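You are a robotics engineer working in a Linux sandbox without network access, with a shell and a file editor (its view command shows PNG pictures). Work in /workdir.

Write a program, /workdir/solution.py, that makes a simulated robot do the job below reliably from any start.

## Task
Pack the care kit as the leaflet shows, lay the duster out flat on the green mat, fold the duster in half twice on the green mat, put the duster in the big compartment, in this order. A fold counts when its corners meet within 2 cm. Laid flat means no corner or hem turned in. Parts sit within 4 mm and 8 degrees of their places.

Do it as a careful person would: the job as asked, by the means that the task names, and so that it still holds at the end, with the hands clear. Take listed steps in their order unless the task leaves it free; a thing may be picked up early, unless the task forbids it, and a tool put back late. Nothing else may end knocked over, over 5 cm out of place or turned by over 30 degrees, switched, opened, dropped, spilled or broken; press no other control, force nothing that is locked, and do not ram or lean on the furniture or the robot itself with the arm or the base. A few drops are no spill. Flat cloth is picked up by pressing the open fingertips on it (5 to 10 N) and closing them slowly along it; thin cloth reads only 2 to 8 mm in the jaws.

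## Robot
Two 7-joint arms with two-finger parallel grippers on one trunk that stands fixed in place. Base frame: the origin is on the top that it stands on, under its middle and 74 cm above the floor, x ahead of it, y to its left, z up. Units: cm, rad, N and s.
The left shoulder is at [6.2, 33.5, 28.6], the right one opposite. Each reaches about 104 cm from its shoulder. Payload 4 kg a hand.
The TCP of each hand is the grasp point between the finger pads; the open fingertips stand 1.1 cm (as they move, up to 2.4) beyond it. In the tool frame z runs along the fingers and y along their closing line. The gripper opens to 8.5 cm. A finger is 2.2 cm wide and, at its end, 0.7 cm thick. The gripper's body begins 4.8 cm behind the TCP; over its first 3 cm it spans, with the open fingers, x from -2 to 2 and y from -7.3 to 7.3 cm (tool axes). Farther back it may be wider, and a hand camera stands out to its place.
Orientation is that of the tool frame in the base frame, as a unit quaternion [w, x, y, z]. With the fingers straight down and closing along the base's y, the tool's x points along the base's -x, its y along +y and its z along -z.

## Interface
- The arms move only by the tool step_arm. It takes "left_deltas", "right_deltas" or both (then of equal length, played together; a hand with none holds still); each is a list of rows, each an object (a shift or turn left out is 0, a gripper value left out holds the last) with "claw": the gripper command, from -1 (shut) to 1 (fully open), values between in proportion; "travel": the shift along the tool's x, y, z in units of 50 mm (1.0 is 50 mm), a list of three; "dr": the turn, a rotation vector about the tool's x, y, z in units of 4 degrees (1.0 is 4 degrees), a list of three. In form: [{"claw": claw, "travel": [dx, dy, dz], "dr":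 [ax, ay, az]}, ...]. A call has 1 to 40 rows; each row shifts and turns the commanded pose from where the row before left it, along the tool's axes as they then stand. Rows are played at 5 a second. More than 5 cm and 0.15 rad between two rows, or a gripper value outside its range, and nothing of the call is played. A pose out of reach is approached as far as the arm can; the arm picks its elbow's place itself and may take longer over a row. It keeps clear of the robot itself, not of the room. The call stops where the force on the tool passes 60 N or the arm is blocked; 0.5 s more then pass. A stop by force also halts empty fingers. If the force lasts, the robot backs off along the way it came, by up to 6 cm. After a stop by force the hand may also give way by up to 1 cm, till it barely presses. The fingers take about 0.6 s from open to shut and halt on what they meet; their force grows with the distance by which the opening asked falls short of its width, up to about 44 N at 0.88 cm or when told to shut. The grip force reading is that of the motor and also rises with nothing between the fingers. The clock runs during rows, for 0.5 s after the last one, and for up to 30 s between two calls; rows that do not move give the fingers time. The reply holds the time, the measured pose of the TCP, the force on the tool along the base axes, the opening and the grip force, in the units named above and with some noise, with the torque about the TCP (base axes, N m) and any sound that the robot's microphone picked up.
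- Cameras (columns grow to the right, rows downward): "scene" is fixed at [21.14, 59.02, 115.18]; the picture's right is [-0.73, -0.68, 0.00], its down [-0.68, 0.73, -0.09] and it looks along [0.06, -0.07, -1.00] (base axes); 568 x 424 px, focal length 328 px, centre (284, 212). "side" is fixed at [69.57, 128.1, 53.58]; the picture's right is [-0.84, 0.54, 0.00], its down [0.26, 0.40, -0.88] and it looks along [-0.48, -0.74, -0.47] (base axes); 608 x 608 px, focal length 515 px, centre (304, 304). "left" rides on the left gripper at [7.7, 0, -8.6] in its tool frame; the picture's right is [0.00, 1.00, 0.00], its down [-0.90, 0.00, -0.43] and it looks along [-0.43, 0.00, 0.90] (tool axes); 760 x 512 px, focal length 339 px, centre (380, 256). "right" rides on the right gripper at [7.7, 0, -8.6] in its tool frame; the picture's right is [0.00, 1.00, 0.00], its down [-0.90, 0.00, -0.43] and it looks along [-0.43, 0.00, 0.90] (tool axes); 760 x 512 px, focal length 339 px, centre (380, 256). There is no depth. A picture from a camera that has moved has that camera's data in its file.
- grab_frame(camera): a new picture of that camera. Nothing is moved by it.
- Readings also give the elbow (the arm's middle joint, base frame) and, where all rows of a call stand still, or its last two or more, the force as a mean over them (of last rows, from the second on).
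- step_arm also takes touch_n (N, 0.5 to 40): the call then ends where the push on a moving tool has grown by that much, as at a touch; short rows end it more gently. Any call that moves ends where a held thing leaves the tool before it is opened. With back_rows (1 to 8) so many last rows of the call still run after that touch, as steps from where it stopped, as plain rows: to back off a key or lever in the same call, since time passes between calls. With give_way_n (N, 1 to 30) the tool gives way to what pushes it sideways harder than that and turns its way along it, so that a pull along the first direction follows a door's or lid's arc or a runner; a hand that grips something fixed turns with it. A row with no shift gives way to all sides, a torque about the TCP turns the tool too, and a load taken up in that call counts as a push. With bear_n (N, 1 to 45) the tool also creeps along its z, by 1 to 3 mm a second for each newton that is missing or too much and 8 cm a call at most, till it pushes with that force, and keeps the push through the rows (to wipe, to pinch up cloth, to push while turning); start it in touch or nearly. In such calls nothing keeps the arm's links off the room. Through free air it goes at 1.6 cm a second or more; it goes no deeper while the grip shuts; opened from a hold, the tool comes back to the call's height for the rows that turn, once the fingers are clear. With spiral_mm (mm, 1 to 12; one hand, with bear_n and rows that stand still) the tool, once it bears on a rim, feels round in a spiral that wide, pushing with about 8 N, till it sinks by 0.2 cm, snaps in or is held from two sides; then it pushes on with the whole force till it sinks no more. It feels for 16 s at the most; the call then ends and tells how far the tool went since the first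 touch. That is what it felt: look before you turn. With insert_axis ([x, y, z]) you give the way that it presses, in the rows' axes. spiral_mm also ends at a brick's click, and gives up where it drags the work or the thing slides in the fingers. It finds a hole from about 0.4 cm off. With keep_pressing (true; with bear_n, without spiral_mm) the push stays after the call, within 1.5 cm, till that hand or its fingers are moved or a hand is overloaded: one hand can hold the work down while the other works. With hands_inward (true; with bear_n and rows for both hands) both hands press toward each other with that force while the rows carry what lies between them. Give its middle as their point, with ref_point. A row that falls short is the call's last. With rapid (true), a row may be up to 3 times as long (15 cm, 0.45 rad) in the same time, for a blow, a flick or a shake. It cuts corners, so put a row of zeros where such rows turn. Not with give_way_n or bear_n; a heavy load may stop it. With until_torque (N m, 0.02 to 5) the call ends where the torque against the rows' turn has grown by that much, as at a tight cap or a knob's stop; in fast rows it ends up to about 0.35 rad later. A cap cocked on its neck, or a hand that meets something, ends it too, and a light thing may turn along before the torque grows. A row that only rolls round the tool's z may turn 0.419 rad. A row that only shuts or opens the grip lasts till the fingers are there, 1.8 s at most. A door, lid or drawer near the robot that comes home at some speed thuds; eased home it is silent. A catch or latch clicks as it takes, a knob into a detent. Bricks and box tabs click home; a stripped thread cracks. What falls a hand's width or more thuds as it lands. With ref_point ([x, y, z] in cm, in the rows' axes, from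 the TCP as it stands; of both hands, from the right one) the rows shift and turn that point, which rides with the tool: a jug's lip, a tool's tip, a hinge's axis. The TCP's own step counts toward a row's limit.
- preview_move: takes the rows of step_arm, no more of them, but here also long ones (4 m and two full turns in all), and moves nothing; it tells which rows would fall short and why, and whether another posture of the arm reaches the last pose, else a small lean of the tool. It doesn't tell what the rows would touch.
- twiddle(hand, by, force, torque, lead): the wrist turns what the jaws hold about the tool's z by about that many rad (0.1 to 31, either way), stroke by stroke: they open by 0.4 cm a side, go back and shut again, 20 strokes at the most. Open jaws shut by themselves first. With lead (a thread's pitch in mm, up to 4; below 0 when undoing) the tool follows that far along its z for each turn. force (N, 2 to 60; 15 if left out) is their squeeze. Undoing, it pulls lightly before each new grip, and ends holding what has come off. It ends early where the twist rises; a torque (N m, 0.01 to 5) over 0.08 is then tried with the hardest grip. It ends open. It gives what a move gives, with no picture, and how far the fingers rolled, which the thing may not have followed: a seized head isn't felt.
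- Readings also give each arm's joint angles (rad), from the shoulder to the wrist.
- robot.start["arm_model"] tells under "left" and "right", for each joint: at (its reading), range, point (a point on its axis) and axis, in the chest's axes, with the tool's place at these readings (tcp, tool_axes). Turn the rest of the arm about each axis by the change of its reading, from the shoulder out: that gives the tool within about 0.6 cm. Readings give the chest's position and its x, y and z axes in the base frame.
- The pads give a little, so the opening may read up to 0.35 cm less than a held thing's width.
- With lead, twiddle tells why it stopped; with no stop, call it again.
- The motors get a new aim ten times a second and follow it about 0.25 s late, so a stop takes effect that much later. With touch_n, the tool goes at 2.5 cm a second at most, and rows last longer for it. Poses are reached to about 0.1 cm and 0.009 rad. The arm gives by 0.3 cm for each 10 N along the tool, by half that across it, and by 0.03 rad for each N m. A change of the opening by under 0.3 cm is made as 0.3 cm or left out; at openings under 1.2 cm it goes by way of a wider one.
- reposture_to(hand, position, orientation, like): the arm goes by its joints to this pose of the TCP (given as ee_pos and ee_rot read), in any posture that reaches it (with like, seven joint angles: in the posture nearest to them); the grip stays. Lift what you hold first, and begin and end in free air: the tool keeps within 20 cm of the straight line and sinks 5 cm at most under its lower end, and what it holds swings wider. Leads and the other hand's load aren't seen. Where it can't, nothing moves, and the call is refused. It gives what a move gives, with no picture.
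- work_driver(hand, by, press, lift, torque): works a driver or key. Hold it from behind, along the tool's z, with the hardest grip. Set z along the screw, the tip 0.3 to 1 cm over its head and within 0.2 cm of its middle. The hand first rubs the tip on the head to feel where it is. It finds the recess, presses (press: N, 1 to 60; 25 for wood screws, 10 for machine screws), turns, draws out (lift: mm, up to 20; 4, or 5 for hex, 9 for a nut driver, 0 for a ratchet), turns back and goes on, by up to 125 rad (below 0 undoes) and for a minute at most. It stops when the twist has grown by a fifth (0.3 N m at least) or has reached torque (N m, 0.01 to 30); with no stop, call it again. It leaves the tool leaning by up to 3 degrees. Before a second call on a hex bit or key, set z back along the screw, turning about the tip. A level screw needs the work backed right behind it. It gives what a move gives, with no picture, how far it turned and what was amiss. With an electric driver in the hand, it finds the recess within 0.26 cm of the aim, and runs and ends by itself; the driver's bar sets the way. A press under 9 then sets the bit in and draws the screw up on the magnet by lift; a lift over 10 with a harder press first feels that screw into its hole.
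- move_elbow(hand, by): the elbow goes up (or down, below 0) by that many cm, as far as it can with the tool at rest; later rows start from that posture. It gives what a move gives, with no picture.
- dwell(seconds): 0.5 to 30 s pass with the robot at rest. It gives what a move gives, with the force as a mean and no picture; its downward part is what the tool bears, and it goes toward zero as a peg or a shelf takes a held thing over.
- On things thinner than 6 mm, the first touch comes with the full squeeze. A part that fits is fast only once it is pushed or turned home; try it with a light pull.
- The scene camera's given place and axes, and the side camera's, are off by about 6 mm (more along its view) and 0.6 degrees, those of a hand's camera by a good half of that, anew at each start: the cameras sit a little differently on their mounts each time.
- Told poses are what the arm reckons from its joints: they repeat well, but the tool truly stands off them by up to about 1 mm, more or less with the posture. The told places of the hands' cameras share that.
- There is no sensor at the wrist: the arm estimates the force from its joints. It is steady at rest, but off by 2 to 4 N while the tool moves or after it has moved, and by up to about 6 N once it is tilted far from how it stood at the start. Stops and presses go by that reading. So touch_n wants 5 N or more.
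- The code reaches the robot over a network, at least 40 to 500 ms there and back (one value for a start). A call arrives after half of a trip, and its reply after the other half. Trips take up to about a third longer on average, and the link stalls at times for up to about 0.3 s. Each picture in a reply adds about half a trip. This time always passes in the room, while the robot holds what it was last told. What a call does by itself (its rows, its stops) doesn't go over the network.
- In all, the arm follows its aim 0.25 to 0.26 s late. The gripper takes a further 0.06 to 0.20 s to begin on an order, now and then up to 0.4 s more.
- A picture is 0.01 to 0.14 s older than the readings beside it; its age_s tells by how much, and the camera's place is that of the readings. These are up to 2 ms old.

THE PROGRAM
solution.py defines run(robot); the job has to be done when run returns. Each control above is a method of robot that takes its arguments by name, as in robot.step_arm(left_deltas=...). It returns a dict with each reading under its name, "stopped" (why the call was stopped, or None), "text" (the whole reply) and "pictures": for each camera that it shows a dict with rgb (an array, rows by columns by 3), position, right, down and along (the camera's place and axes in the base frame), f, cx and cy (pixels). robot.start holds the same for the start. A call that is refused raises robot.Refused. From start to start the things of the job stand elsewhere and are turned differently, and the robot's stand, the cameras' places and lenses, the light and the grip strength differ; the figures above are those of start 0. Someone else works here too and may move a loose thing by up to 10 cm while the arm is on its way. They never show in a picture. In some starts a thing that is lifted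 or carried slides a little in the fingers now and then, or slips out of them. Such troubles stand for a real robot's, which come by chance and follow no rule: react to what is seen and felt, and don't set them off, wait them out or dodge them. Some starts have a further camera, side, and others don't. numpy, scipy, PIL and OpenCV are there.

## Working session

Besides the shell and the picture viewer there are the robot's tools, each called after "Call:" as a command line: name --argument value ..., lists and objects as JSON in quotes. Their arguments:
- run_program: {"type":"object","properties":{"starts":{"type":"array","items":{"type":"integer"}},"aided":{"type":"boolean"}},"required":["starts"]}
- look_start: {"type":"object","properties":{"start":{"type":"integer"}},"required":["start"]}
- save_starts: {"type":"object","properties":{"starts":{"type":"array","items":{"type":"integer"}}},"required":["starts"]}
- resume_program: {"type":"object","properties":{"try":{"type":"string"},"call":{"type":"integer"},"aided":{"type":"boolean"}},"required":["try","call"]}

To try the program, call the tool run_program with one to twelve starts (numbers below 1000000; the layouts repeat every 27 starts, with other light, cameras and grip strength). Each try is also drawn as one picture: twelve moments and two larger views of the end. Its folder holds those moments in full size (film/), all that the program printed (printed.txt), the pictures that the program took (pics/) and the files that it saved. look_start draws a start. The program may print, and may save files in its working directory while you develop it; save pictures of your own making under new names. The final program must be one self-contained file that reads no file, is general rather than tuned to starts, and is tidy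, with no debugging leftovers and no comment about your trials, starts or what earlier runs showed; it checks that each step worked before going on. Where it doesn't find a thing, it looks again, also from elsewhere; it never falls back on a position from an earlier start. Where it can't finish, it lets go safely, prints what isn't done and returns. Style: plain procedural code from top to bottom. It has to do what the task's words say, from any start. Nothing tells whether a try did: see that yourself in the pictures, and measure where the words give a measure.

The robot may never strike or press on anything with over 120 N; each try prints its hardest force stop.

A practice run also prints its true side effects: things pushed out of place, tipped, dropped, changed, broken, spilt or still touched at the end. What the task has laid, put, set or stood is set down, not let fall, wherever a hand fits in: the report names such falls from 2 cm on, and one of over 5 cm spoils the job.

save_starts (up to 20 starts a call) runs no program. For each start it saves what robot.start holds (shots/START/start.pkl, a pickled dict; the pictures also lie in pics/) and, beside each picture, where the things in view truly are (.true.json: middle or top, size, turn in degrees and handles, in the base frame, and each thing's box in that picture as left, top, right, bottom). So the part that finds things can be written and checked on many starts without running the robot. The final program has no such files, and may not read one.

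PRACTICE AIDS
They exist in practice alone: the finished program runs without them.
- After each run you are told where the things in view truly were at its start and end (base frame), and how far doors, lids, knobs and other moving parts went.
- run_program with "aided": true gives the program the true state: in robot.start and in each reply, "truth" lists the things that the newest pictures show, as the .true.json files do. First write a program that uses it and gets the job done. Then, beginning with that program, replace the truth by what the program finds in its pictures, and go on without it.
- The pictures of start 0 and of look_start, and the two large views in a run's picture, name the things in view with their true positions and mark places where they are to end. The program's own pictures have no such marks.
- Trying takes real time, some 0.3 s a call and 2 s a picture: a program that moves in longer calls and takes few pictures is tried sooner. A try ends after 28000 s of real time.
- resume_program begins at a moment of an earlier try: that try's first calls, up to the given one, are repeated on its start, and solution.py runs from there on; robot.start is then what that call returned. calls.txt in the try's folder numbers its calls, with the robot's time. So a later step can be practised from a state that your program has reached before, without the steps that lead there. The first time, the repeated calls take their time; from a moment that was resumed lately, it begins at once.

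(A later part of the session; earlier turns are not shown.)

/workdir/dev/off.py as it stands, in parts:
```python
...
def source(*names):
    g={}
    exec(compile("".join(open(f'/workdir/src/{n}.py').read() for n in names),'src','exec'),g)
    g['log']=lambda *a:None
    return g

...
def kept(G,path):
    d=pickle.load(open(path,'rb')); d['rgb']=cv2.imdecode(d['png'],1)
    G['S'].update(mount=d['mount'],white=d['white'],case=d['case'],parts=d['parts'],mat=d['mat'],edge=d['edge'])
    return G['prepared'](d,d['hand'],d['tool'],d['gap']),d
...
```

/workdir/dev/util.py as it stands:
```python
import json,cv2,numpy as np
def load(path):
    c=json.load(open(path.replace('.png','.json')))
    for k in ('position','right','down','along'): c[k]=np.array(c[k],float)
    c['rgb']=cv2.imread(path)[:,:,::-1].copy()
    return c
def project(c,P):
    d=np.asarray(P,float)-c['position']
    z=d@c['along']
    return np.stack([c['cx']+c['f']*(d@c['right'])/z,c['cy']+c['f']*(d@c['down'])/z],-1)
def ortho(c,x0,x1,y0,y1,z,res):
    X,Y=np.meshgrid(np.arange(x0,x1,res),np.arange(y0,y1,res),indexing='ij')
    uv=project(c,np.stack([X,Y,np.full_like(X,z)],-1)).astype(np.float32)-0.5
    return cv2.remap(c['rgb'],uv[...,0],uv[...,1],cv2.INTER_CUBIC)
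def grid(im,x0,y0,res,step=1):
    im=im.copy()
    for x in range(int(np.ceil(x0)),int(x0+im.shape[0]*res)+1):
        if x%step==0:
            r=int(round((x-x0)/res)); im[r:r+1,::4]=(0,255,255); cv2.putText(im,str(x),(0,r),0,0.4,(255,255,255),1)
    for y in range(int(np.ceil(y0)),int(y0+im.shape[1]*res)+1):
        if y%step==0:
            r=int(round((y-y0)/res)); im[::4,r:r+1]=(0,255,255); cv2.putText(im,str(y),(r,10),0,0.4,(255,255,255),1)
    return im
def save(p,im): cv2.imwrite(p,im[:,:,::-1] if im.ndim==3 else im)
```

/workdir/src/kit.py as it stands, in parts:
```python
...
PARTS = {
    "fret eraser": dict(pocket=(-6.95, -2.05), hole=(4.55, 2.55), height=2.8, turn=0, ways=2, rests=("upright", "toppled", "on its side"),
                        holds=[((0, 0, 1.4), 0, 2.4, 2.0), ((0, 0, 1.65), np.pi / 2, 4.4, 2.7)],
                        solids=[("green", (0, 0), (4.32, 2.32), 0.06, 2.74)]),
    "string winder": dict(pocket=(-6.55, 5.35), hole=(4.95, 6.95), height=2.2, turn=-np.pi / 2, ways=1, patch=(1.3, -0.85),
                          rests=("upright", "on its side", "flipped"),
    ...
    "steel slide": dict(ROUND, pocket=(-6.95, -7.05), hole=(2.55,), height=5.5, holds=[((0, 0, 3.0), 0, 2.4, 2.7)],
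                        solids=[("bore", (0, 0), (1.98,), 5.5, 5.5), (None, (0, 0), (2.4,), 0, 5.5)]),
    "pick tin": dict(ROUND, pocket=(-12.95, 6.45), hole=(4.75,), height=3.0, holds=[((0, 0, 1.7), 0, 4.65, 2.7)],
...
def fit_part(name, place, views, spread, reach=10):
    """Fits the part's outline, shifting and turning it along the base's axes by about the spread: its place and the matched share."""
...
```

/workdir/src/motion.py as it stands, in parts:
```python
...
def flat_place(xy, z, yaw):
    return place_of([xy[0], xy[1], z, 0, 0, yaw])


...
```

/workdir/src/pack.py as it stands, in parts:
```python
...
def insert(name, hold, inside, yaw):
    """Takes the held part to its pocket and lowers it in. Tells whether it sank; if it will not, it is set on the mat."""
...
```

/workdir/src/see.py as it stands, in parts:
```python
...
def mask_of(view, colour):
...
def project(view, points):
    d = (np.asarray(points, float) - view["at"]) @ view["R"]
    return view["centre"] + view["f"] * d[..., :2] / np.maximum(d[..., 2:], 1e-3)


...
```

Call:
run_program --starts '[0,4,7,12,20,25]' --aided true

```text
start 0: the program ran to its end; ended at 333 s after 175 calls; force stops 0; side effects: none; picture: runs/012_start0/film.png
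truly, at the start (base frame, cm): string wax stick middle [28.0, 85.3, 3.2], turned -8.0 degrees; cleaner bottle middle [1.6, 77.1, 4.3], turned 76.0 degrees; lemon oil bottle middle [5.7, 88.6, 3.8], turned -151.0 degrees; pick tin middle [-1.1, 87.2, 1.5], turned -167.0 degrees; steel slide middle [13.3, 87.4, 2.8], turned 107.0 degrees; fret eraser middle [22.0, 91.4, 1.4], turned -10.0 degrees; string winder middle [34.8, 89.4, 1.1], turned -178.0 degrees; duster middle [21.5, 14.2, 2.2], its own corners [[13.5, 9.9, 0.7], [17.9, 16.8, 0.1], [26.8, 22.1, 0.1], [19.4, 5.5, 0.1]], 19% lying open; green mat top [22.7, 43.0, 0.2], turned 90.0 degrees; big compartment top [30.2, 72.5, 0.6], turned 90.0 degrees; folded teal t-shirt middle [25.0, -12.5, 3.1], turned 91.0 degrees; folded teal t-shirt middle [24.7, -12.9, 1.0], turned 89.0 degrees; care case middle [23.7, 72.5, 1.3], turned 90.0 degrees
truly, at the end (base frame, cm): string wax stick middle [30.7, 46.9, 1.2], turned 2.0 degrees; cleaner bottle middle [1.6, 77.1, 4.3], turned 76.0 degrees; lemon oil bottle middle [5.7, 88.6, 3.8], turned -151.0 degrees; pick tin middle [-1.1, 87.2, 1.5], turned -167.0 degrees; steel slide middle [16.7, 65.2, 3.4], turned 78.0 degrees; fret eraser middle [22.0, 91.4, 1.4], turned -10.0 degrees; string winder middle [34.8, 89.4, 1.1], turned -178.0 degrees; duster middle [21.5, 14.2, 2.2], its own corners [[13.5, 9.9, 0.7], [17.9, 16.8, 0.1], [26.8, 22.1, 0.1], [19.4, 5.5, 0.1]], 19% lying open; green mat top [22.7, 43.0, 0.2], turned 90.0 degrees; big compartment top [30.2, 72.5, 0.6], turned 90.0 degrees; care case middle [23.7, 72.5, 1.3], turned 90.0 degrees; folded teal t-shirt middle [25.7, -13.0, 3.1], turned 90.0 degrees; folded teal t-shirt middle [24.8, -13.0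, 1.0], turned 89.0 degrees
the string wax stick is not in its pocket

start 4: the program ran to its end; ended at 416 s after 208 calls; force stops 0; side effects: none; picture: runs/012_start4/film.png
truly, at the start (base frame, cm): string wax stick middle [26.2, 94.6, 3.2], turned -139.0 degrees; cleaner bottle middle [12.6, 87.4, 4.3], turned -90.0 degrees; lemon oil bottle middle [35.0, 97.3, 3.8], turned 161.0 degrees; pick tin middle [20.3, 89.6, 1.5], turned 109.0 degrees; steel slide middle [8.6, 95.1, 2.8], turned -39.0 degrees; fret eraser middle [27.1, 85.8, 1.4], turned 90.0 degrees; string winder middle [38.0, 88.4, 1.1], turned -98.0 degrees; duster middle [33.4, 13.4, 2.0], its own corners [[25.3, 7.7, 1.4], [28.7, 14.6, 0.1], [32.6, 21.8, 0.1], [38.0, 4.3, 0.6]], 22% lying open; green mat top [22.7, 43.0, 0.2], turned 90.0 degrees; big compartment top [30.2, 72.5, 0.6], turned 90.0 degrees; folded teal t-shirt middle [25.0, -12.5, 3.1], turned 91.0 degrees; leaflet middle [-10.3, 69.3, 13.3], turned 89.0 degrees; folded teal t-shirt middle [24.7, -12.9, 1.0], turned 89.0 degrees; care case middle [23.7, 72.5, 1.3], turned 90.0 degrees
truly, at the end (base frame, cm): string wax stick middle [26.2, 94.6, 3.2], turned -139.0 degrees; cleaner bottle middle [12.6, 87.4, 4.3], turned -90.0 degrees; lemon oil bottle middle [30.8, 46.7, 1.5], turned 180.0 degrees; pick tin middle [20.3, 89.6, 1.5], turned 109.0 degrees; steel slide middle [8.6, 95.1, 2.8], turned -39.0 degrees; fret eraser middle [30.7, 46.3, 4.0], turned 72.0 degrees; string winder middle [38.0, 88.4, 1.1], turned -98.0 degrees; duster middle [33.6, 13.7, 1.8], its own corners [[25.3, 7.7, 1.3], [28.7, 14.6, 0.1], [33.0, 22.5, 0.1], [37.2, 5.8, 0.1]], 22% lying open; green mat top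 [22.7, 43.0, 0.2], turned 90.0 degrees; big compartment top [30.3, 72.5, 0.6], turned 90.0 degrees; folded teal t-shirt middle [26.2, -13.0, 3.1], turned 89.0 degrees; folded teal t-shirt middle [24.9, -13.0, 1.0], turned 88.0 degrees; care case middle [23.8, 72.5, 1.3], turned 90.0 degrees
the lemon oil bottle was not found
the fret eraser is not in its pocket

start 7: the program ran to its end; ended at 424 s after 235 calls; force stops 0; side effects: none; picture: runs/012_start7/film.png
truly, at the start (base frame, cm): string wax stick middle [19.3, 90.3, 3.2], turned -130.0 degrees; cleaner bottle middle [3.8, 83.5, 4.3], turned 11.0 degrees; lemon oil bottle middle [13.9, 89.2, 3.8], turned 61.0 degrees; pick tin middle [18.0, 82.9, 1.5], turned -179.0 degrees; steel slide middle [43.8, 76.6, 2.8], turned -18.0 degrees; fret eraser middle [24.4, 81.5, 1.4], turned 139.0 degrees; string winder middle [38.0, 88.0, 1.1], turned 66.0 degrees; duster middle [26.1, 9.9, 2.3], its own corners [[17.6, 5.2, 0.8], [20.7, 10.3, 0.1], [28.3, 19.4, 0.1], [27.3, 2.5, 0.1]], 20% lying open; green mat top [22.7, 38.0, 0.2], turned 90.0 degrees; big compartment top [30.2, 67.5, 0.6], turned 90.0 degrees; leaflet middle [-10.9, 62.1, 13.3], turned 88.0 degrees; folded teal t-shirt middle [25.0, -17.5, 3.1], turned 91.0 degrees; folded teal t-shirt middle [24.7, -17.9, 1.0], turned 89.0 degrees; care case middle [23.7, 67.5, 1.3], turned 90.0 degrees
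truly, at the end (base frame, cm): string wax stick middle [19.3, 90.3, 3.2], turned -130.0 degrees; cleaner bottle middle [10.7, 60.2, 4.9], turned -150.0 degrees; lemon oil bottle middle [13.9, 89.2, 3.8], turned 61.0 degrees; pick tin middle [18.0, 82.9, 1.5], turned -179.0 degrees; steel slide middle [29.0, 68.2, 1.7], turned 8.0 degrees; fret eraser middle [24.4, 81.5, 1.4], turned 139.0 degrees; string winder middle [38.0, 88.0, 1.1], turned 66.0 degrees; duster middle [26.1, 9.9, 2.3], its own corners [[17.6, 5.2, 0.8], [20.7, 10.3, 0.1], [28.3, 19.4, 0.1], [27.3, 2.5, 0.1]], 20% lying open; green mat top [22.7, 38.0, 0.2], turned 90.0 degrees; big compartment top [30.2, 67.5, 0.6], turned 90.0 degrees; care case middle [23.7, 67.5, 1.3], turned 90.0 degrees; folded teal t-shirt middle [25.0, -17.5, 3.1], turned 91.0 degrees; folded teal t-shirt middle [24.7, -17.9, 1.0], turned 89.0 degrees; leaflet middle [-10.9, 62.1, 13.3], turned 88.0 degrees
the steel slide is not in its pocket

start 12: the program ran to its end; ended at 187 s after 126 calls; force stops 0; side effects: none; picture: runs/012_start12/film.png
truly, at the start (base frame, cm): string wax stick middle [9.5, 90.9, 3.2], turned -26.0 degrees; cleaner bottle middle [-8.9, 90.9, 4.3], turned 50.0 degrees; lemon oil bottle middle [19.1, 99.0, 3.8], turned -78.0 degrees; pick tin middle [24.3, 92.1, 1.5], turned -73.0 degrees; steel slide middle [17.8, 94.3, 2.8], turned -72.0 degrees; fret eraser middle [8.9, 99.3, 1.4], turned 165.0 degrees; string winder middle [33.8, 95.7, 1.1], turned 155.0 degrees; duster middle [21.8, 16.0, 2.3], its own corners [[13.5, 12.9, 0.6], [17.7, 19.4, 0.1], [24.8, 24.9, 0.1], [20.7, 6.1, 0.1]], 21% lying open; green mat top [17.7, 48.0, 0.2], turned 90.0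 degrees; big compartment top [25.2, 77.5, 0.6], turned 90.0 degrees; folded teal t-shirt middle [20.0, -7.5, 3.1], turned 91.0 degrees; folded teal t-shirt middle [19.7, -7.9, 1.0], turned 89.0 degrees
truly, at the end (base frame, cm): string wax stick middle [5.5, 78.8, 3.8], turned -24.0 degrees; cleaner bottle middle [5.5, 70.3, 4.9], turned 103.0 degrees; lemon oil bottle middle [5.5, 74.8, 4.4], turned -77.0 degrees; pick tin middle [5.6, 84.0, 2.1], turned -71.0 degrees; steel slide middle [11.5, 70.2, 3.4], turned -70.0 degrees; fret eraser middle [11.5, 75.4, 2.0], turned 90.0 degrees; string winder middle [11.9, 82.8, 1.7], turned 90.0 degrees; duster middle [21.8, 16.0, 2.3], its own corners [[13.5, 12.9, 0.6], [17.7, 19.4, 0.1], [24.8, 24.9, 0.1], [20.7, 6.1, 0.1]], 21% lying open; green mat top [17.7, 48.0, 0.2], turned 90.0 degrees; big compartment top [25.0, 77.5, 0.6], turned 90.0 degrees; care case middle [18.5, 77.5, 1.3], turned 90.0 degrees; folded teal t-shirt middle [20.0, -7.5, 3.1], turned 91.0 degrees; folded teal t-shirt middle [19.7, -7.9, 1.0], turned 89.0 degrees; leaflet middle [-14.4, 59.5, 13.3], turned 87.0 degrees

start 20: the program ran to its end; ended at 220 s after 127 calls; force stops 0; side effects: none; picture: runs/012_start20/film.png
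truly, at the start (base frame, cm): string wax stick middle [32.7, 92.8, 3.2], turned 84.0 degrees; cleaner bottle middle [26.5, 93.3, 4.3], turned 133.0 degrees; lemon oil bottle middle [30.0, 86.9, 3.8], turned 14.0 degrees; pick tin middle [13.1, 87.3, 1.5], turned 64.0 degrees; steel slide middle [21.0, 88.4, 2.8], turned 125.0 degrees; fret eraser middle [6.4, 95.3, 1.4], turned -173.0 degrees; string winder middle [40.0, 93.8, 1.1], turned 168.0 degrees; duster middle [31.3, 12.3, 1.9], its own corners [[21.9, 7.3, 0.7], [23.8, 16.0, 0.1], [33.8, 20.4, 0.1], [34.9, 3.4, 0.5]], 24% lying open; green mat top [22.7, 43.0, 0.2], turned 90.0 degrees; big compartment top [30.2, 72.5, 0.6], turned 90.0 degrees; leaflet middle [-7.7, 72.2, 13.3], turned 88.0 degrees; folded teal t-shirt middle [25.0, -12.5, 3.1], turned 91.0 degrees; care case middle [23.7, 72.5, 1.3], turned 90.0 degrees; folded teal t-shirt middle [24.7, -12.9, 1.0], turned 89.0 degrees
truly, at the end (base frame, cm): string wax stick middle [10.7, 73.6, 3.8], turned 85.0 degrees; cleaner bottle middle [10.7, 65.3, 4.9], turned 134.0 degrees; lemon oil bottle middle [10.7, 69.7, 4.4], turned 16.0 degrees; pick tin middle [10.6, 78.8, 2.1], turned 65.0 degrees; steel slide middle [16.6, 65.3, 3.4], turned 126.0 degrees; fret eraser middle [16.7, 70.4, 2.0], turned -90.0 degrees; string winder middle [17.0, 77.7, 1.7], turned 90.0 degrees; duster middle [31.3, 12.3, 1.9], its own corners [[21.9, 7.3, 0.7], [23.8, 16.0, 0.1], [33.8, 20.4, 0.1], [34.9, 3.4, 0.5]], 24% lying open; green mat top [22.7, 43.0, 0.2], turned 90.0 degrees; big compartment top [30.2, 72.5, 0.6], turned 90.0 degrees; care case middle [23.7, 72.5, 1.3], turned 90.0 degrees; leaflet middle [-7.7, 72.2, 13.3], turned 88.0 degrees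; folded teal t-shirt middle [25.0, -12.5, 3.1], turned 91.0 degrees; folded teal t-shirt middle [24.7, -12.9, 1.0], turned 89.0 degrees

start 25: the program ran to its end; ended at 217 s after 129 calls; force stops 0; side effects: none; picture: runs/012_start25/film.png
truly, at the start (base frame, cm): string wax stick middle [15.3, 87.3, 3.2], turned -79.0 degrees; cleaner bottle middle [40.3, 96.0, 4.3], turned 129.0 degrees; lemon oil bottle middle [20.6, 95.3, 3.8], turned 129.0 degrees; pick tin middle [31.8, 88.1, 1.5], turned -49.0 degrees; steel slide middle [19.6, 88.2, 2.8], turned 23.0 degrees; fret eraser middle [8.6, 89.3, 1.4], turned 143.0 degrees; string winder middle [41.0, 88.1, 1.1], turned 55.0 degrees; duster middle [31.0, 14.8, 2.0], its own corners [[23.1, 7.2, 0.8], [24.4, 15.6, 0.1], [31.4, 22.6, 0.1], [32.7, 9.2, 0.7]], 24% lying open; green mat top [22.7, 43.0, 0.2], turned 90.0 degrees; big compartment top [30.2, 72.5, 0.6], turned 90.0 degrees; folded teal t-shirt middle [25.0, -12.5, 3.1], turned 91.0 degrees; folded teal t-shirt middle [24.7, -12.9, 1.0], turned 89.0 degrees; care case middle [23.7, 72.5, 1.3], turned 90.0 degrees; leaflet middle [-11.5, 59.6, 13.3], turned 95.0 degrees
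truly, at the end (base frame, cm): string wax stick middle [11.2, 73.8, 3.8], turned -77.0 degrees; cleaner bottle middle [11.5, 65.3, 4.9], turned 131.0 degrees; lemon oil bottle middle [11.3, 69.7, 4.4], turned 131.0 degrees; pick tin middle [11.3, 78.9, 2.1], turned -46.0 degrees; steel slide middle [17.5, 65.6, 3.4], turned 55.0 degrees; fret eraser middle [17.3, 70.6, 2.0], turned 92.0 degrees; string winder middle [17.6, 77.9, 1.7], turned 92.0 degrees; duster middle [31.0, 14.8, 2.0], its own corners [[23.1, 7.2, 0.8], [24.4, 15.6, 0.1], [31.4, 22.6, 0.1], [32.7, 9.2, 0.7]], 24% lying open; green mat top [22.7, 43.0, 0.2], turned 90.0 degrees; big compartment top [30.8, 72.9, 0.6], turned 91.0 degrees; care case middle [24.3, 72.8, 1.3], turned 91.0 degrees; folded teal t-shirt middle [25.0, -12.5, 3.1], turned 91.0 degrees; folded teal t-shirt middle [24.7, -12.9, 1.0], turned 89.0 degrees; leaflet middle [-11.5, 59.6, 13.3], turned 95.0 degrees
```

```bash
cd /workdir; for k in 12 20 25; do echo == $k; grep -E "down|spiral|left the tool|sits" runs/012_start$k/log.txt | sed -E 's/^\[[^]]*\] //; s/\{left.*\} / /; s/0\././g' | awk '/^down/{printf "%s dn %s", $2, $0 ~ /./ ? gensub(/.*\[[^ ]+ [^ ]+ ([^ ]+)\] \[.*/,"\\1",1) : ""} /^spiral/{printf " SP %s", gensub(/[^[]*(\[[^]]*\]).*/,"\\1",1)} /^sits/{print " sits", gensub(/[a-z ]*([^[]*).*/,"\\1",1)} /left the tool/{printf " LOST"}' 2>/dev/null || echo awkfail; done; for k in 0; do echo == $k; grep -vE "\] (move|cand|case|elbow|found)" runs/012_start$k/log.txt | sed -E 's/\{left.*\} / /; s/0\././g' | cut -c1-210 | sed -n '14,42p'; done
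```

```text
== 12
fret dn .05 sits .85 .17 .32 
string dn .13 sits .60 .30 1.90 
steel dn .88 SP [-.24 -.43 -.36] sits .87 .10 4.02 
pick dn .05 sits .87 .07 1.33 
cleaner dn .06 sits .69 .07 .10 
lemon dn .05 sits .86 .15 .71 
string dn .08 sits .86 .17 .58 
== 20
fret dn .08 sits .83 .13 3.93 
string dn -.00 sits .62 .24 2.17 
steel dn .05 sits .87 .02 2.65 
pick dn -.08 sits .87 .10 .81 
cleaner dn .06 sits .72 .12 .04 
lemon dn .05 sits .86 .12 .65 
string dn .05 sits .85 .06 1.68 
== 25
fret dn .06 sits .86 .08 1.18 
string dn .56 SP [.00 -.45 -.16] sits .71 .14 2.51 
steel dn .77 SP [.40 .42 -.47] sits .88 .25 3.92 
pick dn .00 sits .87 .16 1.32 
cleaner dn .08 sits .70 .10 .21 
lemon dn .07 sits .81 .04 2.37 
string dn .08 sits .87 .12 2.35 
== 0
[42 t74 r112] grasp string wax stick [.00 [[0 0 3.50] 0 2.00 2.70] [28.10 85.48 5.89 -1.60 -.00 -.00] -1.57] 1.95
[44 t76 r116] close look string wax stick .75 [[.09 .16 .00]  tilt 0/0]
[44 t76 r116] grasp string wax stick [.00 [[0 0 3.50] 0 2.00 2.70] [28.09 85.46 5.89 -1.60 -.00 -.00] -1.57] 1.93
[47 t83 r124] gripped string wax stick 1.99 31.50 [-1.20 .50 -2.50]
[53 t91 r134] DROPPED string wax stick {name: string wax stick, centre: [29.80 73.10 1.60], size: [2.00 2.00 6.40], yaw: .00, tilt: 90, foot_top_z: [.40 2.80]}
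[60 t103 r152] grasp string wax stick [.31 [[0 0 2.56] .00 2.00 2.70] [29.84 72.62 3.46 -1.57 -.00 -.00] -4.71] 6.66
[62 t107 r158] close look string wax stick .78 [[.03 .17 .08]  tilt 89/90]
[62 t107 r158] grasp string wax stick [.31 [[0 0 2.56] .00 2.00 2.70] [29.83 72.63 3.46 -4.71 -.00 .00] -1.57] 6.62
[65 t119 r170] gripped string wax stick 1.96 26.00 [-1.10 -.10 -2.90]
[68 t128 r185] SHORT  stopped in row 5 (left hand): the force on the tool changed by as much as was asked; the commanded pose now lies on the row's line, as far along as the tool got stopped in row 5 (left hand
[80 t153 r215] gripped string wax stick 1.96 34.50 [-1.70 2.40 -2.10]
[81 t158 r223] SHORT  None left hand out of reach, approached as far as the arm can: row 6 (row 6: the arm would meet the other arm; short by .2 cm and .07 rad)
[85 t162 r229] SHORT  None left hand out of reach, approached as far as the arm can: row 2 (row 2: the arm would meet the other arm; short by 1.8 cm and .14 rad)
[87 t164 r231] SHORT  None left hand out of reach, approached as far as the arm can: row 2 (row 2: the arm would meet the other arm; short by 1.7 cm and .122 rad)
[89 t165 r235] SHORT  None left hand out of reach, approached as far as the arm can: row 2 (row 2: the arm would meet the other arm; short by .6 cm and .122 rad)
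[94 t175 r247] gripped string wax stick 1.96 3.50 [-2.80 -.30 -1.90]
[95 t177 r251] SHORT  None left hand out of reach, approached as far as the arm can: row 5 (row 5: the arm would meet the other arm; short by .1 cm and .052 rad)
[99 t182 r257] SHORT  None left hand out of reach, approached as far as the arm can: row 2 (row 2: the arm would meet the other arm; short by 1.9 cm and .14 rad)
[101 t183 r260] SHORT  None left hand out of reach, approached as far as the arm can: row 2 (row 2: the arm would meet the other arm; short by 1.6 cm and .122 rad)
[103 t185 r263] SHORT  None left hand out of reach, approached as far as the arm can: row 2 (row 2: the arm would meet the other arm; short by .6 cm and .122 rad)
[108 t194 r275] gripped string wax stick 1.56 12.80 [-3.40 .70 .00]
[109 t195 r277] SHORT  stopped in row 3 (left hand): the held thing left the tool; the commanded pose is now the measured one stopped in row 3 (left hand): the held thing left the tool; the commanded pose is no
[120 t221 r310] SHORT  None left hand out of reach, approached as far as the arm can: row 2 (row 2: the arm would meet the other arm; short by 2.2 cm and .0 rad)
[131 t244 r342] SHORT  None left hand out of reach, approached as far as the arm can: row 2 (row 2: the arm would meet the other arm; short by 2.3 cm and .0 rad)
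[142 t267 r370] SHORT  None left hand out of reach, approached as far as the arm can: row 2 (row 2: the arm would meet the other arm; short by 2.3 cm and .0 rad)
[151 t280 r390] grasp string wax stick [.31 [[0 0 2.56] .00 2.00 2.70] [3.83 46.10 3.05 -4.63 -.00 .00] -1.57] 14.76
[153 t284 r396] close look string wax stick .76 [[.11 .09 .05]  tilt 91/90]
[153 t284 r396] grasp string wax stick [.31 [[0 0 2.56] .00 2.00 2.70] [3.86 46.05 3.05 -4.63 -.00 .00] -1.57] 14.79
[156 t291 r407] gripped string wax stick 1.99 3.30 [.50 .90 .30]
```

View /workdir/runs/012_start0/film.png

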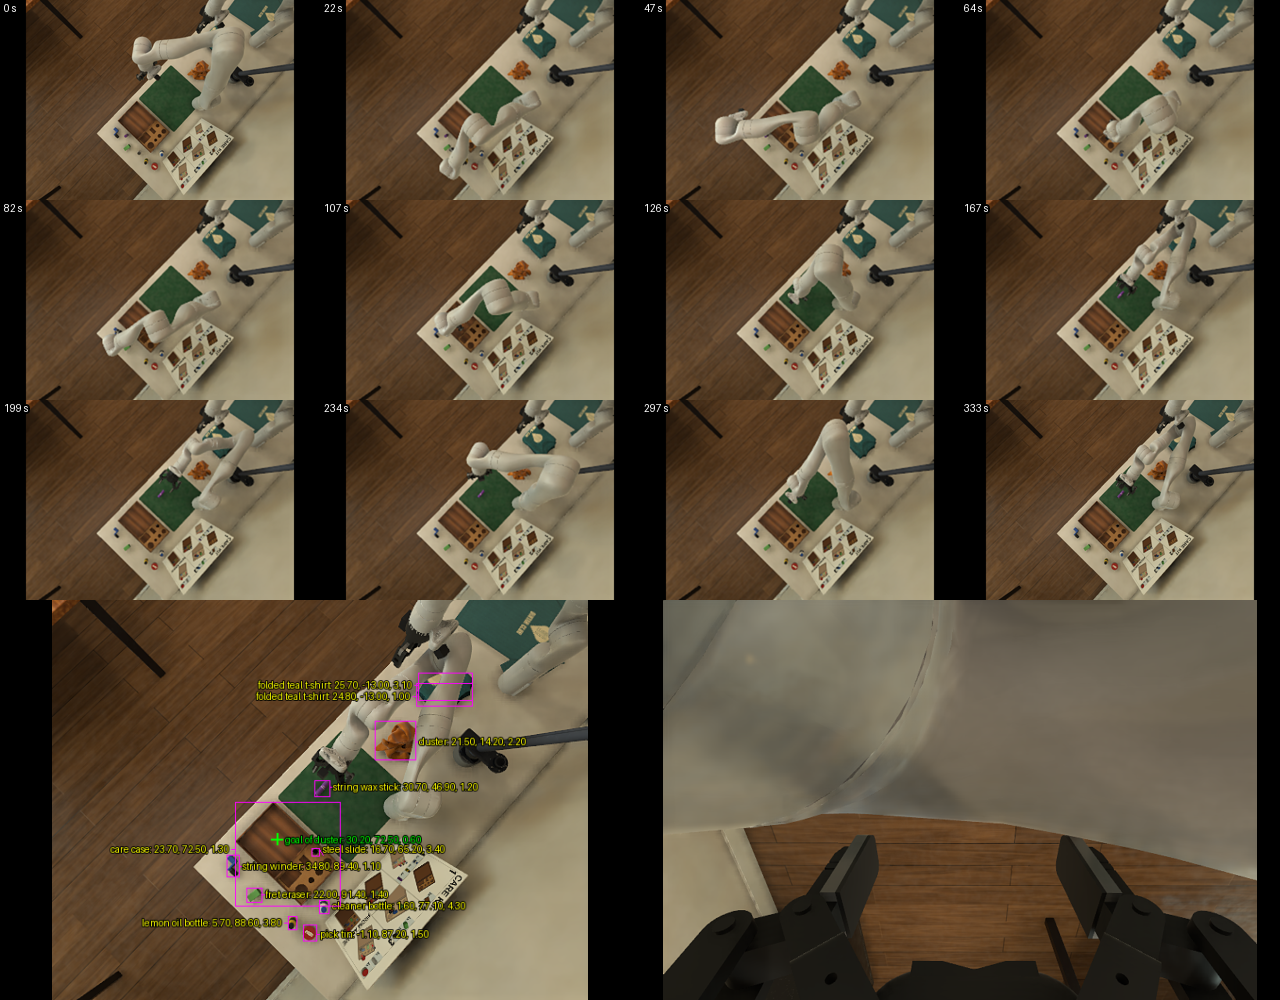

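```bash
cd /workdir; cat src/kin.py; grep -E "elbow|SHORT" runs/012_start0/log.txt | sed -E 's/0\././g' | cut -c1-230 | head -16; grep -n "" runs/012_start0/calls.txt | sed -n '74,82p' | cut -c1-200; python3 - <<'E'
import pickle
s=pickle.load(open('/workdir/shots/0/start.pkl','rb'))
print(s['arm_model']['left'])
E
```

```text
import numpy as np
from scipy.spatial.transform import Rotation

def rot(v):
    return Rotation.from_rotvec(np.asarray(v, float)).as_matrix()

def rotvec(R):
    return Rotation.from_matrix(R).as_rotvec()

def axis_turn(a, t):
    K = np.array([[0, -a[2], a[1]], [a[2], 0, -a[0]], [-a[1], a[0], 0]])
    return np.eye(3) + np.sin(t) * K + (1 - np.cos(t)) * K @ K

def load_model(start, hand):
    m = start["arm_model"][hand]
    c = np.array(start["chest position"])
    ax = np.array(m["axis"], float)
    return dict(at=np.array(m["at"]), range=np.array(m["range"]), point=np.array(m["point"]) + c,
                axis=ax / np.linalg.norm(ax, axis=1)[:, None], tcp=np.array(m["tcp"]) + c, R=np.array(m["tool_axes"]).T)

def fk(m, q):
    R, t = np.eye(3), np.zeros(3)
    pts, axes = [], []
    for i in range(7):
        pts.append(R @ m["point"][i] + t)
        axes.append(R @ m["axis"][i])
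        A = axis_turn(m["axis"][i], q[i] - m["at"][i])
        t = t + R @ (m["point"][i] - A @ m["point"][i])
        R = R @ A
    return R @ m["tcp"] + t, R @ m["R"], np.array(pts), np.array(axes)

def ik(m, p, R, q0, iters=80, margin=0.03):
    q = np.array(q0, float)
    lo, hi = m["range"][:, 0] + margin, m["range"][:, 1] - margin
    for _ in range(iters):
        pc, Rc, pts, axes = fk(m, q)
        e = np.r_[(p - pc) / 30, rotvec(R @ Rc.T)]
        if np.linalg.norm(e) < 2e-4: break
        J = np.vstack([np.cross(axes, pc - pts).T / 30, axes.T])
        free = np.ones(7)
        for _ in range(3):
            Jf = J * free
            dq = Jf.T @ np.linalg.solve(Jf @ Jf.T + 1e-3 * np.eye(6), e)
            bad = ((q <= lo) & (dq < 0)) | ((q >= hi) & (dq > 0))
            if not bad.any(): break
            free[bad] = 0
        q = np.clip(q + dq * min(1, 0.4 / (np.abs(dq).max() + 1e-9)), lo, hi)
    return q, np.linalg.norm(e)
[1 t1 r2] elbow left [[.35 .34 .89 1.78 -.28 1.16 -2.51] .00] [.23 .30 .72 1.78 -.22 1.14 -2.58] [-2.25 5.75 .58] left hand out of reach, approached as far as the arm can: row 1
[25 t47 r75] elbow left [[-1.28 .81 -.65 1.02 .46 1.44 1.29] 43.20] [-1.19 .77 -.43 1.02 .30 1.41 1.38] [4.90 -3.69 1.01] left hand out of reach, approached as far as the arm can: row 1
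[60 t103 r152] elbow left [[-1.19 .48 -.47 1.54 .22 1.18 1.24] 10.20] [-1.09 .46 -.30 1.54 .14 1.16 1.31] [3.20 -2.92 .34] left hand out of reach, approached as far as the arm can: row 1
[68 t128 r185] SHORT {left: [[3.70 48.07 2.71 -1.58 .00 .01] [3.62 48.10 3.12 -1.58 .00 .01] [-.36 .54 .25 2.38 -.51 .25 -.49]]} stopped in row 5 (left hand): the force on the tool changed by as much as was asked; the commanded po
[81 t158 r223] SHORT {left: [[3.61 49.20 8.22 -1.49 .04 -.51] [3.67 47.11 6.46 -1.55 -.05 .60] [.99 1.54 1.79 2.49 -1.28 1.09 -.10]]} None left hand out of reach, approached as far as the arm can: row 6 (row 6: the arm would meet 
[85 t162 r229] SHORT {left: [[25.79 52.13 23.00 -.80 -.12 -.11] [3.83 44.82 12.98 -1.54 -.05 .60] [1.06 1.49 2.06 2.42 -1.01 1.24 -.17]]} None left hand out of reach, approached as far as the arm can: row 2 (row 2: the arm would m
[87 t164 r231] SHORT {left: [[35.33 52.33 23.00 -2.30 .00 .00] [3.83 44.82 12.98 -1.54 -.05 .60] [1.06 1.49 2.06 2.42 -1.01 1.24 -.17]]} None left hand out of reach, approached as far as the arm can: row 2 (row 2: the arm would me
[89 t165 r235] SHORT {left: [[36.61 43.40 23.00 -3.70 -.02 .00] [3.83 44.82 13.07 -1.56 -.05 .59] [1.05 1.48 2.06 2.42 -1.01 1.24 -.15]]} None left hand out of reach, approached as far as the arm can: row 2 (row 2: the arm would m
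[91 t167 r238] elbow left [[1.05 1.48 2.06 2.42 -1.01 1.24 -.15] 165.00] [1.05 1.48 2.06 2.42 -1.01 1.24 -.15] [-7.18 32.61 36.14] left hand out of reach, approached as far as the arm can: row 1
[95 t177 r251] SHORT {left: [[3.66 49.18 8.11 -1.54 .02 -.53] [3.68 46.89 6.46 -1.53 -.05 .58] [.98 1.55 1.81 2.49 -1.28 1.12 -.11]]} None left hand out of reach, approached as far as the arm can: row 5 (row 5: the arm would meet 
[99 t182 r257] SHORT {left: [[25.80 51.91 23.00 -.80 -.12 -.13] [3.81 44.80 13.04 -1.53 -.05 .58] [1.03 1.51 2.09 2.42 -1.02 1.28 -.15]]} None left hand out of reach, approached as far as the arm can: row 2 (row 2: the arm would m
[101 t183 r260] SHORT {left: [[35.34 52.11 23.00 -2.30 .00 .00] [3.81 44.80 13.04 -1.53 -.05 .58] [1.03 1.51 2.09 2.42 -1.02 1.28 -.15]]} None left hand out of reach, approached as far as the arm can: row 2 (row 2: the arm would m
[103 t185 r263] SHORT {left: [[36.62 43.18 23.00 -3.70 -.02 -.00] [3.80 44.79 13.06 -1.54 -.05 .58] [1.03 1.50 2.09 2.42 -1.02 1.28 -.14]]} None left hand out of reach, approached as far as the arm can: row 2 (row 2: the arm would
[105 t186 r266] elbow left [[1.03 1.50 2.09 2.42 -1.02 1.28 -.14] 184.60] [1.03 1.50 2.09 2.42 -1.02 1.28 -.14] [-8.30 32.44 37.09] left hand out of reach, approached as far as the arm can: row 1
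[109 t195 r277] SHORT {left: [[3.68 49.17 8.16 -1.55 .01 -.49] [3.81 45.37 6.07 -1.50 -.07 .91] [1.31 1.73 1.60 2.40 -1.11 .95 -.70]]} stopped in row 3 (left hand): the held thing left the tool; the commanded pose is now the measu
[120 t221 r310] SHORT {left: [[3.91 45.32 2.49 -1.49 -.08 1.05] [3.88 45.28 8.19 -1.49 -.08 1.05] [.73 .92 .32 2.33 .91 .81 -3.04]]} None left hand out of reach, approached as far as the arm can: row 2 (row 2: the arm would meet t
74:74 137.6 s step_arm
75:75 137.7 s grab_frame
76:76 140.8 s step_arm
77:77 141.0 s grab_frame
78:78 146.9 s step_arm
79:79 151.8 s step_arm
80:80 152.8 s step_arm
81:81 157.9 s step_arm
82:82 159.0 s step_arm
{'at': [0.34627, 0.33528, 0.8875, 1.77971, -0.28309, 1.1582, -2.51293], 'range': [[-3.05433, 3.05433], [-2.19911, 2.19911], [-3.05433, 3.05433], [0.03491, 2.53073], [-3.05433, 3.05433], [-2.04204, 2.04204], [-3.05433, 3.05433]], 'point': [[6.0, 33.0, -12.83], [6.18, 33.51, 0.0], [12.91, 31.76, 19.87], [19.72, 28.87, 39.57], [35.49, 39.56, 31.09], [43.36, 45.26, 26.87], [43.41, 45.25, 10.12]], 'axis': [[0.0, 0.0, -1.0], [0.3394, 0.9406, 0.0], [0.3094, -0.1117, 0.9443], [-0.4746, 0.8424, 0.2551], [0.7419, 0.5388, -0.3991], [-0.588, 0.8089, -0.0011], [0.0024, 0.0004, -1.0]], 'slides': [False, False, False, False, False, False, False], 'tcp': [43.44, 45.25, -4.08], 'tool_axes': [[-1.0, 0.0, -0.0024], [0.0, 1.0, 0.0004], [0.0024, 0.0004, -1.0]]}
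```

```bash
cd /workdir; grep -h "hover steel\|hover string winder" runs/012_*/log.txt | sed 's/0\././g' | cut -c1-200; cat > dev/t9.py <<'E'
import sys; sys.path.insert(0,'/workdir/dev')
from off import *
G=source('head','motion','see','kit','pack'); globals().update(G)
np.set_printoptions(precision=2,suppress=True,floatmode='fixed')
name='steel slide'; V=[]
for f in sorted(glob.glob('runs/01[12]_start*/k*.pkl')):
    d=pickle.load(open(f,'rb')); t=d['truth'][name]
    if d['by'][0]=='insert' and np.linalg.norm(d['tool'][:2,3]-t['centre'][:2])<1 and t['centre'][2]>5: V.append(f)
for dia in (1.84,1.88,1.92,1.98):
    PARTS[name]['solids'][0]=("bore",(0,0),(dia,),5.5,5.5); o=[]
    for f in V:
        v,d=kept(G,f); t=d['truth'][name]; pl=flat_place(np.array(t['centre'][:2])+(-.05,-.05),t['centre'][2]-2.75,0)
        A,a=fit_part(name,pl,[v],[.1,.1,0,0,0,0]); B,b=fit_part(name,pl,[v],[.3,.3,.3,0,0,0],18); o.append([a,b,(B-pl)[2,3]])
    print(dia,np.median(o,0),np.std(o,0))
E
python3 dev/t9.py; for k in 4 7; do echo == $k; grep -E "DROPPED|cand" runs/012_start$k/log.txt | sed -E 's/0\././g; s/^\[([0-9]+)[^]]*\]/\1/' | awk '/DROPPED/{print;n=0;next} {k=$1; if(k!=last){if(last)print best; best=$0; bv=-9; last=k}; for(i=3;i<=NF;i++) if($i ~ /^\[\[/){v=$(i-1);break}; if(v+0>bv){bv=v+0;best=$0}}' | cut -c1-170 | head -16; done
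```

```text
[33 t64 r98] hover steel slide .73 .78 [[.05 .28 -.03]  tilt 0/0] [[.05 .24 -.03]  tilt 0/0] [[.01 -.44 -.45]  tilt 5/0]
[31 t54 r88] hover string winder .41 .58 [[-.05 .09 -.00] .10 tilt 0/0] [[-.03 .04 -.00] -.50 tilt 0/0] [[-.00 .03 -.07] -1.40 tilt 3/0]
[48 t79 r126] hover steel slide .50 1.00 [[-.05 .20 -.04]  tilt 0/0] [[-.02 .11 -.04]  tilt 0/0] [[-.06 -.21 -.40]  tilt 0/0]
[33 t62 r93] hover string winder .56 .61 [[.02 -.15 -.02] .10 tilt 0/0] [[.05 -.17 -.02] -.20 tilt 0/0] [[.05 -.15 .02] -.10 tilt 2/0]
[50 t93 r138] hover steel slide .89 .84 [[-.03 -.17 -.07]  tilt 0/1] [[-.04 -.15 -.07]  tilt 0/1] [[-.06 -.72 -.40]  tilt 5/1]
[32 t58 r92] hover string winder .53 .53 [[-.06 -.04 -.01] -.20 tilt 0/0] [[-.09 -.02 -.01] -1.50 tilt 0/0] [[-.10 .05 .11] -.40 tilt 2/0]
[51 t95 r153] hover steel slide .59 1.00 [[-.01 .07 -.04]  tilt 0/0] [[.01 .08 -.04]  tilt 0/0] [[-.03 -.44 -.54]  tilt 0/0]
1.84 [1.00 1.00 0.18] [0.09 0.07 0.26]
1.88 [1.00 1.00 0.01] [0.01 0.07 0.26]
1.92 [ 0.95  1.00 -0.15] [0.11 0.07 0.25]
1.98 [ 0.73  1.00 -0.38] [0.12 0.14 0.28]
== 4
17 DROPPED lemon oil bottle {name: lemon oil bottle, centre: [18.40 76.80 2.40], size: [2.60 2.60 7.50], yaw: 8.00, tilt: 105, foot_top_z: [.00 4.90]}
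23 cand lemon oil bottle .08 .53 [[.13 -.07 .04]  tilt 101/105]
41 cand lemon oil bottle .08 .30 [[.15 -.18 -.05]  tilt 90/90]
47 cand lemon oil bottle 0 .07 [[.31 1.90 2.25]  tilt 0/90]
53 cand lemon oil bottle .08 .25 [[.02 -.23 -.08]  tilt 89/90]
65 cand lemon oil bottle 0 .04 [[-.92 4.11 2.25]  tilt 0/90]
82 DROPPED fret eraser {name: fret eraser, centre: [3.20 71.70 1.80], size: [2.40 4.40 2.80], yaw: 22.00, tilt: 90, foot_top_z: [.60 3.00]}
71 cand lemon oil bottle .08 .33 [[.15 -.23 -.05]  tilt 90/90]
88 cand fret eraser .08 .83 [[.21 -.02 .05] -23.70 tilt 92/90]
106 cand fret eraser .08 .53 [[.10 -.09 .01] 14.00 tilt 93/90]
119 cand fret eraser .08 .76 [[.12 -.23 .70] 28.20 tilt 88/90]
133 cand fret eraser .08 .55 [[.16 -.15 -.02] -19.40 tilt 93/90]
147 cand fret eraser .08 .55 [[.13 -.13 -.06] -7.50 tilt 92/90]
161 cand fret eraser .08 .52 [[.18 -.12 -.02] 8.40 tilt 92/90]
175 cand fret eraser .05 .58 [[-.10 -.11 3.00] 17.50 tilt 1/90]
188 cand fret eraser .08 .63 [[.17 -.29 1.15] 17.10 tilt 94/90]
== 7
17 DROPPED cleaner bottle {name: cleaner bottle, centre: [3.10 84.30 1.60], size: [3.20 3.20 8.50], yaw: -4.00, tilt: 90, foot_top_z: [-.40 3.60]}
23 cand cleaner bottle .08 .65 [[.06 .03 .04]  tilt 90/90]
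39 cand cleaner bottle .08 .68 [[.06 .11 .02]  tilt 88/90]
56 cand cleaner bottle .08 .55 [[-.03 .08 .08]  tilt 89/90]
100 DROPPED steel slide {name: steel slide, centre: [29.00 68.20 1.70], size: [2.40 2.30 5.50], yaw: 8.00, tilt: 90, foot_top_z: [.10 3.40]}
72 cand cleaner bottle .05 .69 [[.01 .08 .10]  tilt 0/0]
106 cand steel slide .08 .66 [[-12.99 19.75 6.72]  tilt 123/90]
121 cand steel slide .08 .39 [[-15.83 22.99 5.85]  tilt 109/90]
127 cand steel slide .08 .61 [[-13.42 2.83 7.61]  tilt 143/90]
142 cand steel slide .08 .61 [[-14.84 22.31 7.82]  tilt 151/90]
156 cand steel slide .08 .61 [[-14.92 22.30 7.91]  tilt 153/90]
170 cand steel slide .08 .62 [[-14.97 22.31 7.89]  tilt 153/90]
184 cand steel slide .08 .61 [[-15.04 22.41 7.78]  tilt 150/90]
198 cand steel slide .08 .62 [[-15.03 22.42 7.85]  tilt 150/90]
212 cand steel slide .08 .60 [[-13.94 21.43 7.97]  tilt 154/90]
```

```bash
cd /workdir; sed -i 's/(1.98,), 5.5, 5.5)/(1.88,), 5.5, 5.5)/' src/kit.py; cat > dev/t10.py <<'E'
import sys; sys.path.insert(0,'/workdir/dev')
from off import *
G=source('head','motion','see','kit','pack'); globals().update(G)
def crops(run,name,cond,n=3,size=280,masks=()):
    ims=[]
    for f in sorted(glob.glob(f'runs/{run}/k*.pkl')):
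        d=pickle.load(open(f,'rb')); t=d['truth'][name]
        if d['by'][0]=='view_from' and cond(t):
            v,d=kept(G,f); c=project(v,t['centre']); sc=2.2
            if not (0<c[0]<760 and 0<c[1]<450): continue
            W=lambda im:cv2.warpAffine(im,np.array([[sc,0,size/2-sc*c[0]],[0,sc,size/2-sc*c[1]]]),(size,size),flags=cv2.INTER_CUBIC)
            ims.append(W(d['rgb']))
            if masks: ims.append(W(np.uint8(np.nan_to_num(np.dstack([mask_of(v,m) for m in masks]))*255)))
            if len(ims)>=n: break
    return ims
if __name__=='__main__':
    a=crops('012_start7','steel slide',lambda t:t['tilt']>60,6)
    b=crops('012_start4','lemon oil bottle',lambda t:t['tilt']>60 and t['centre'][1]<55,6,masks=('lemon','mat','black'))
    util.save('/tmp/a.png',np.vstack([np.hstack(a),np.hstack(b)]))
E
python3 dev/t10.py
```

```text
(no output)
```

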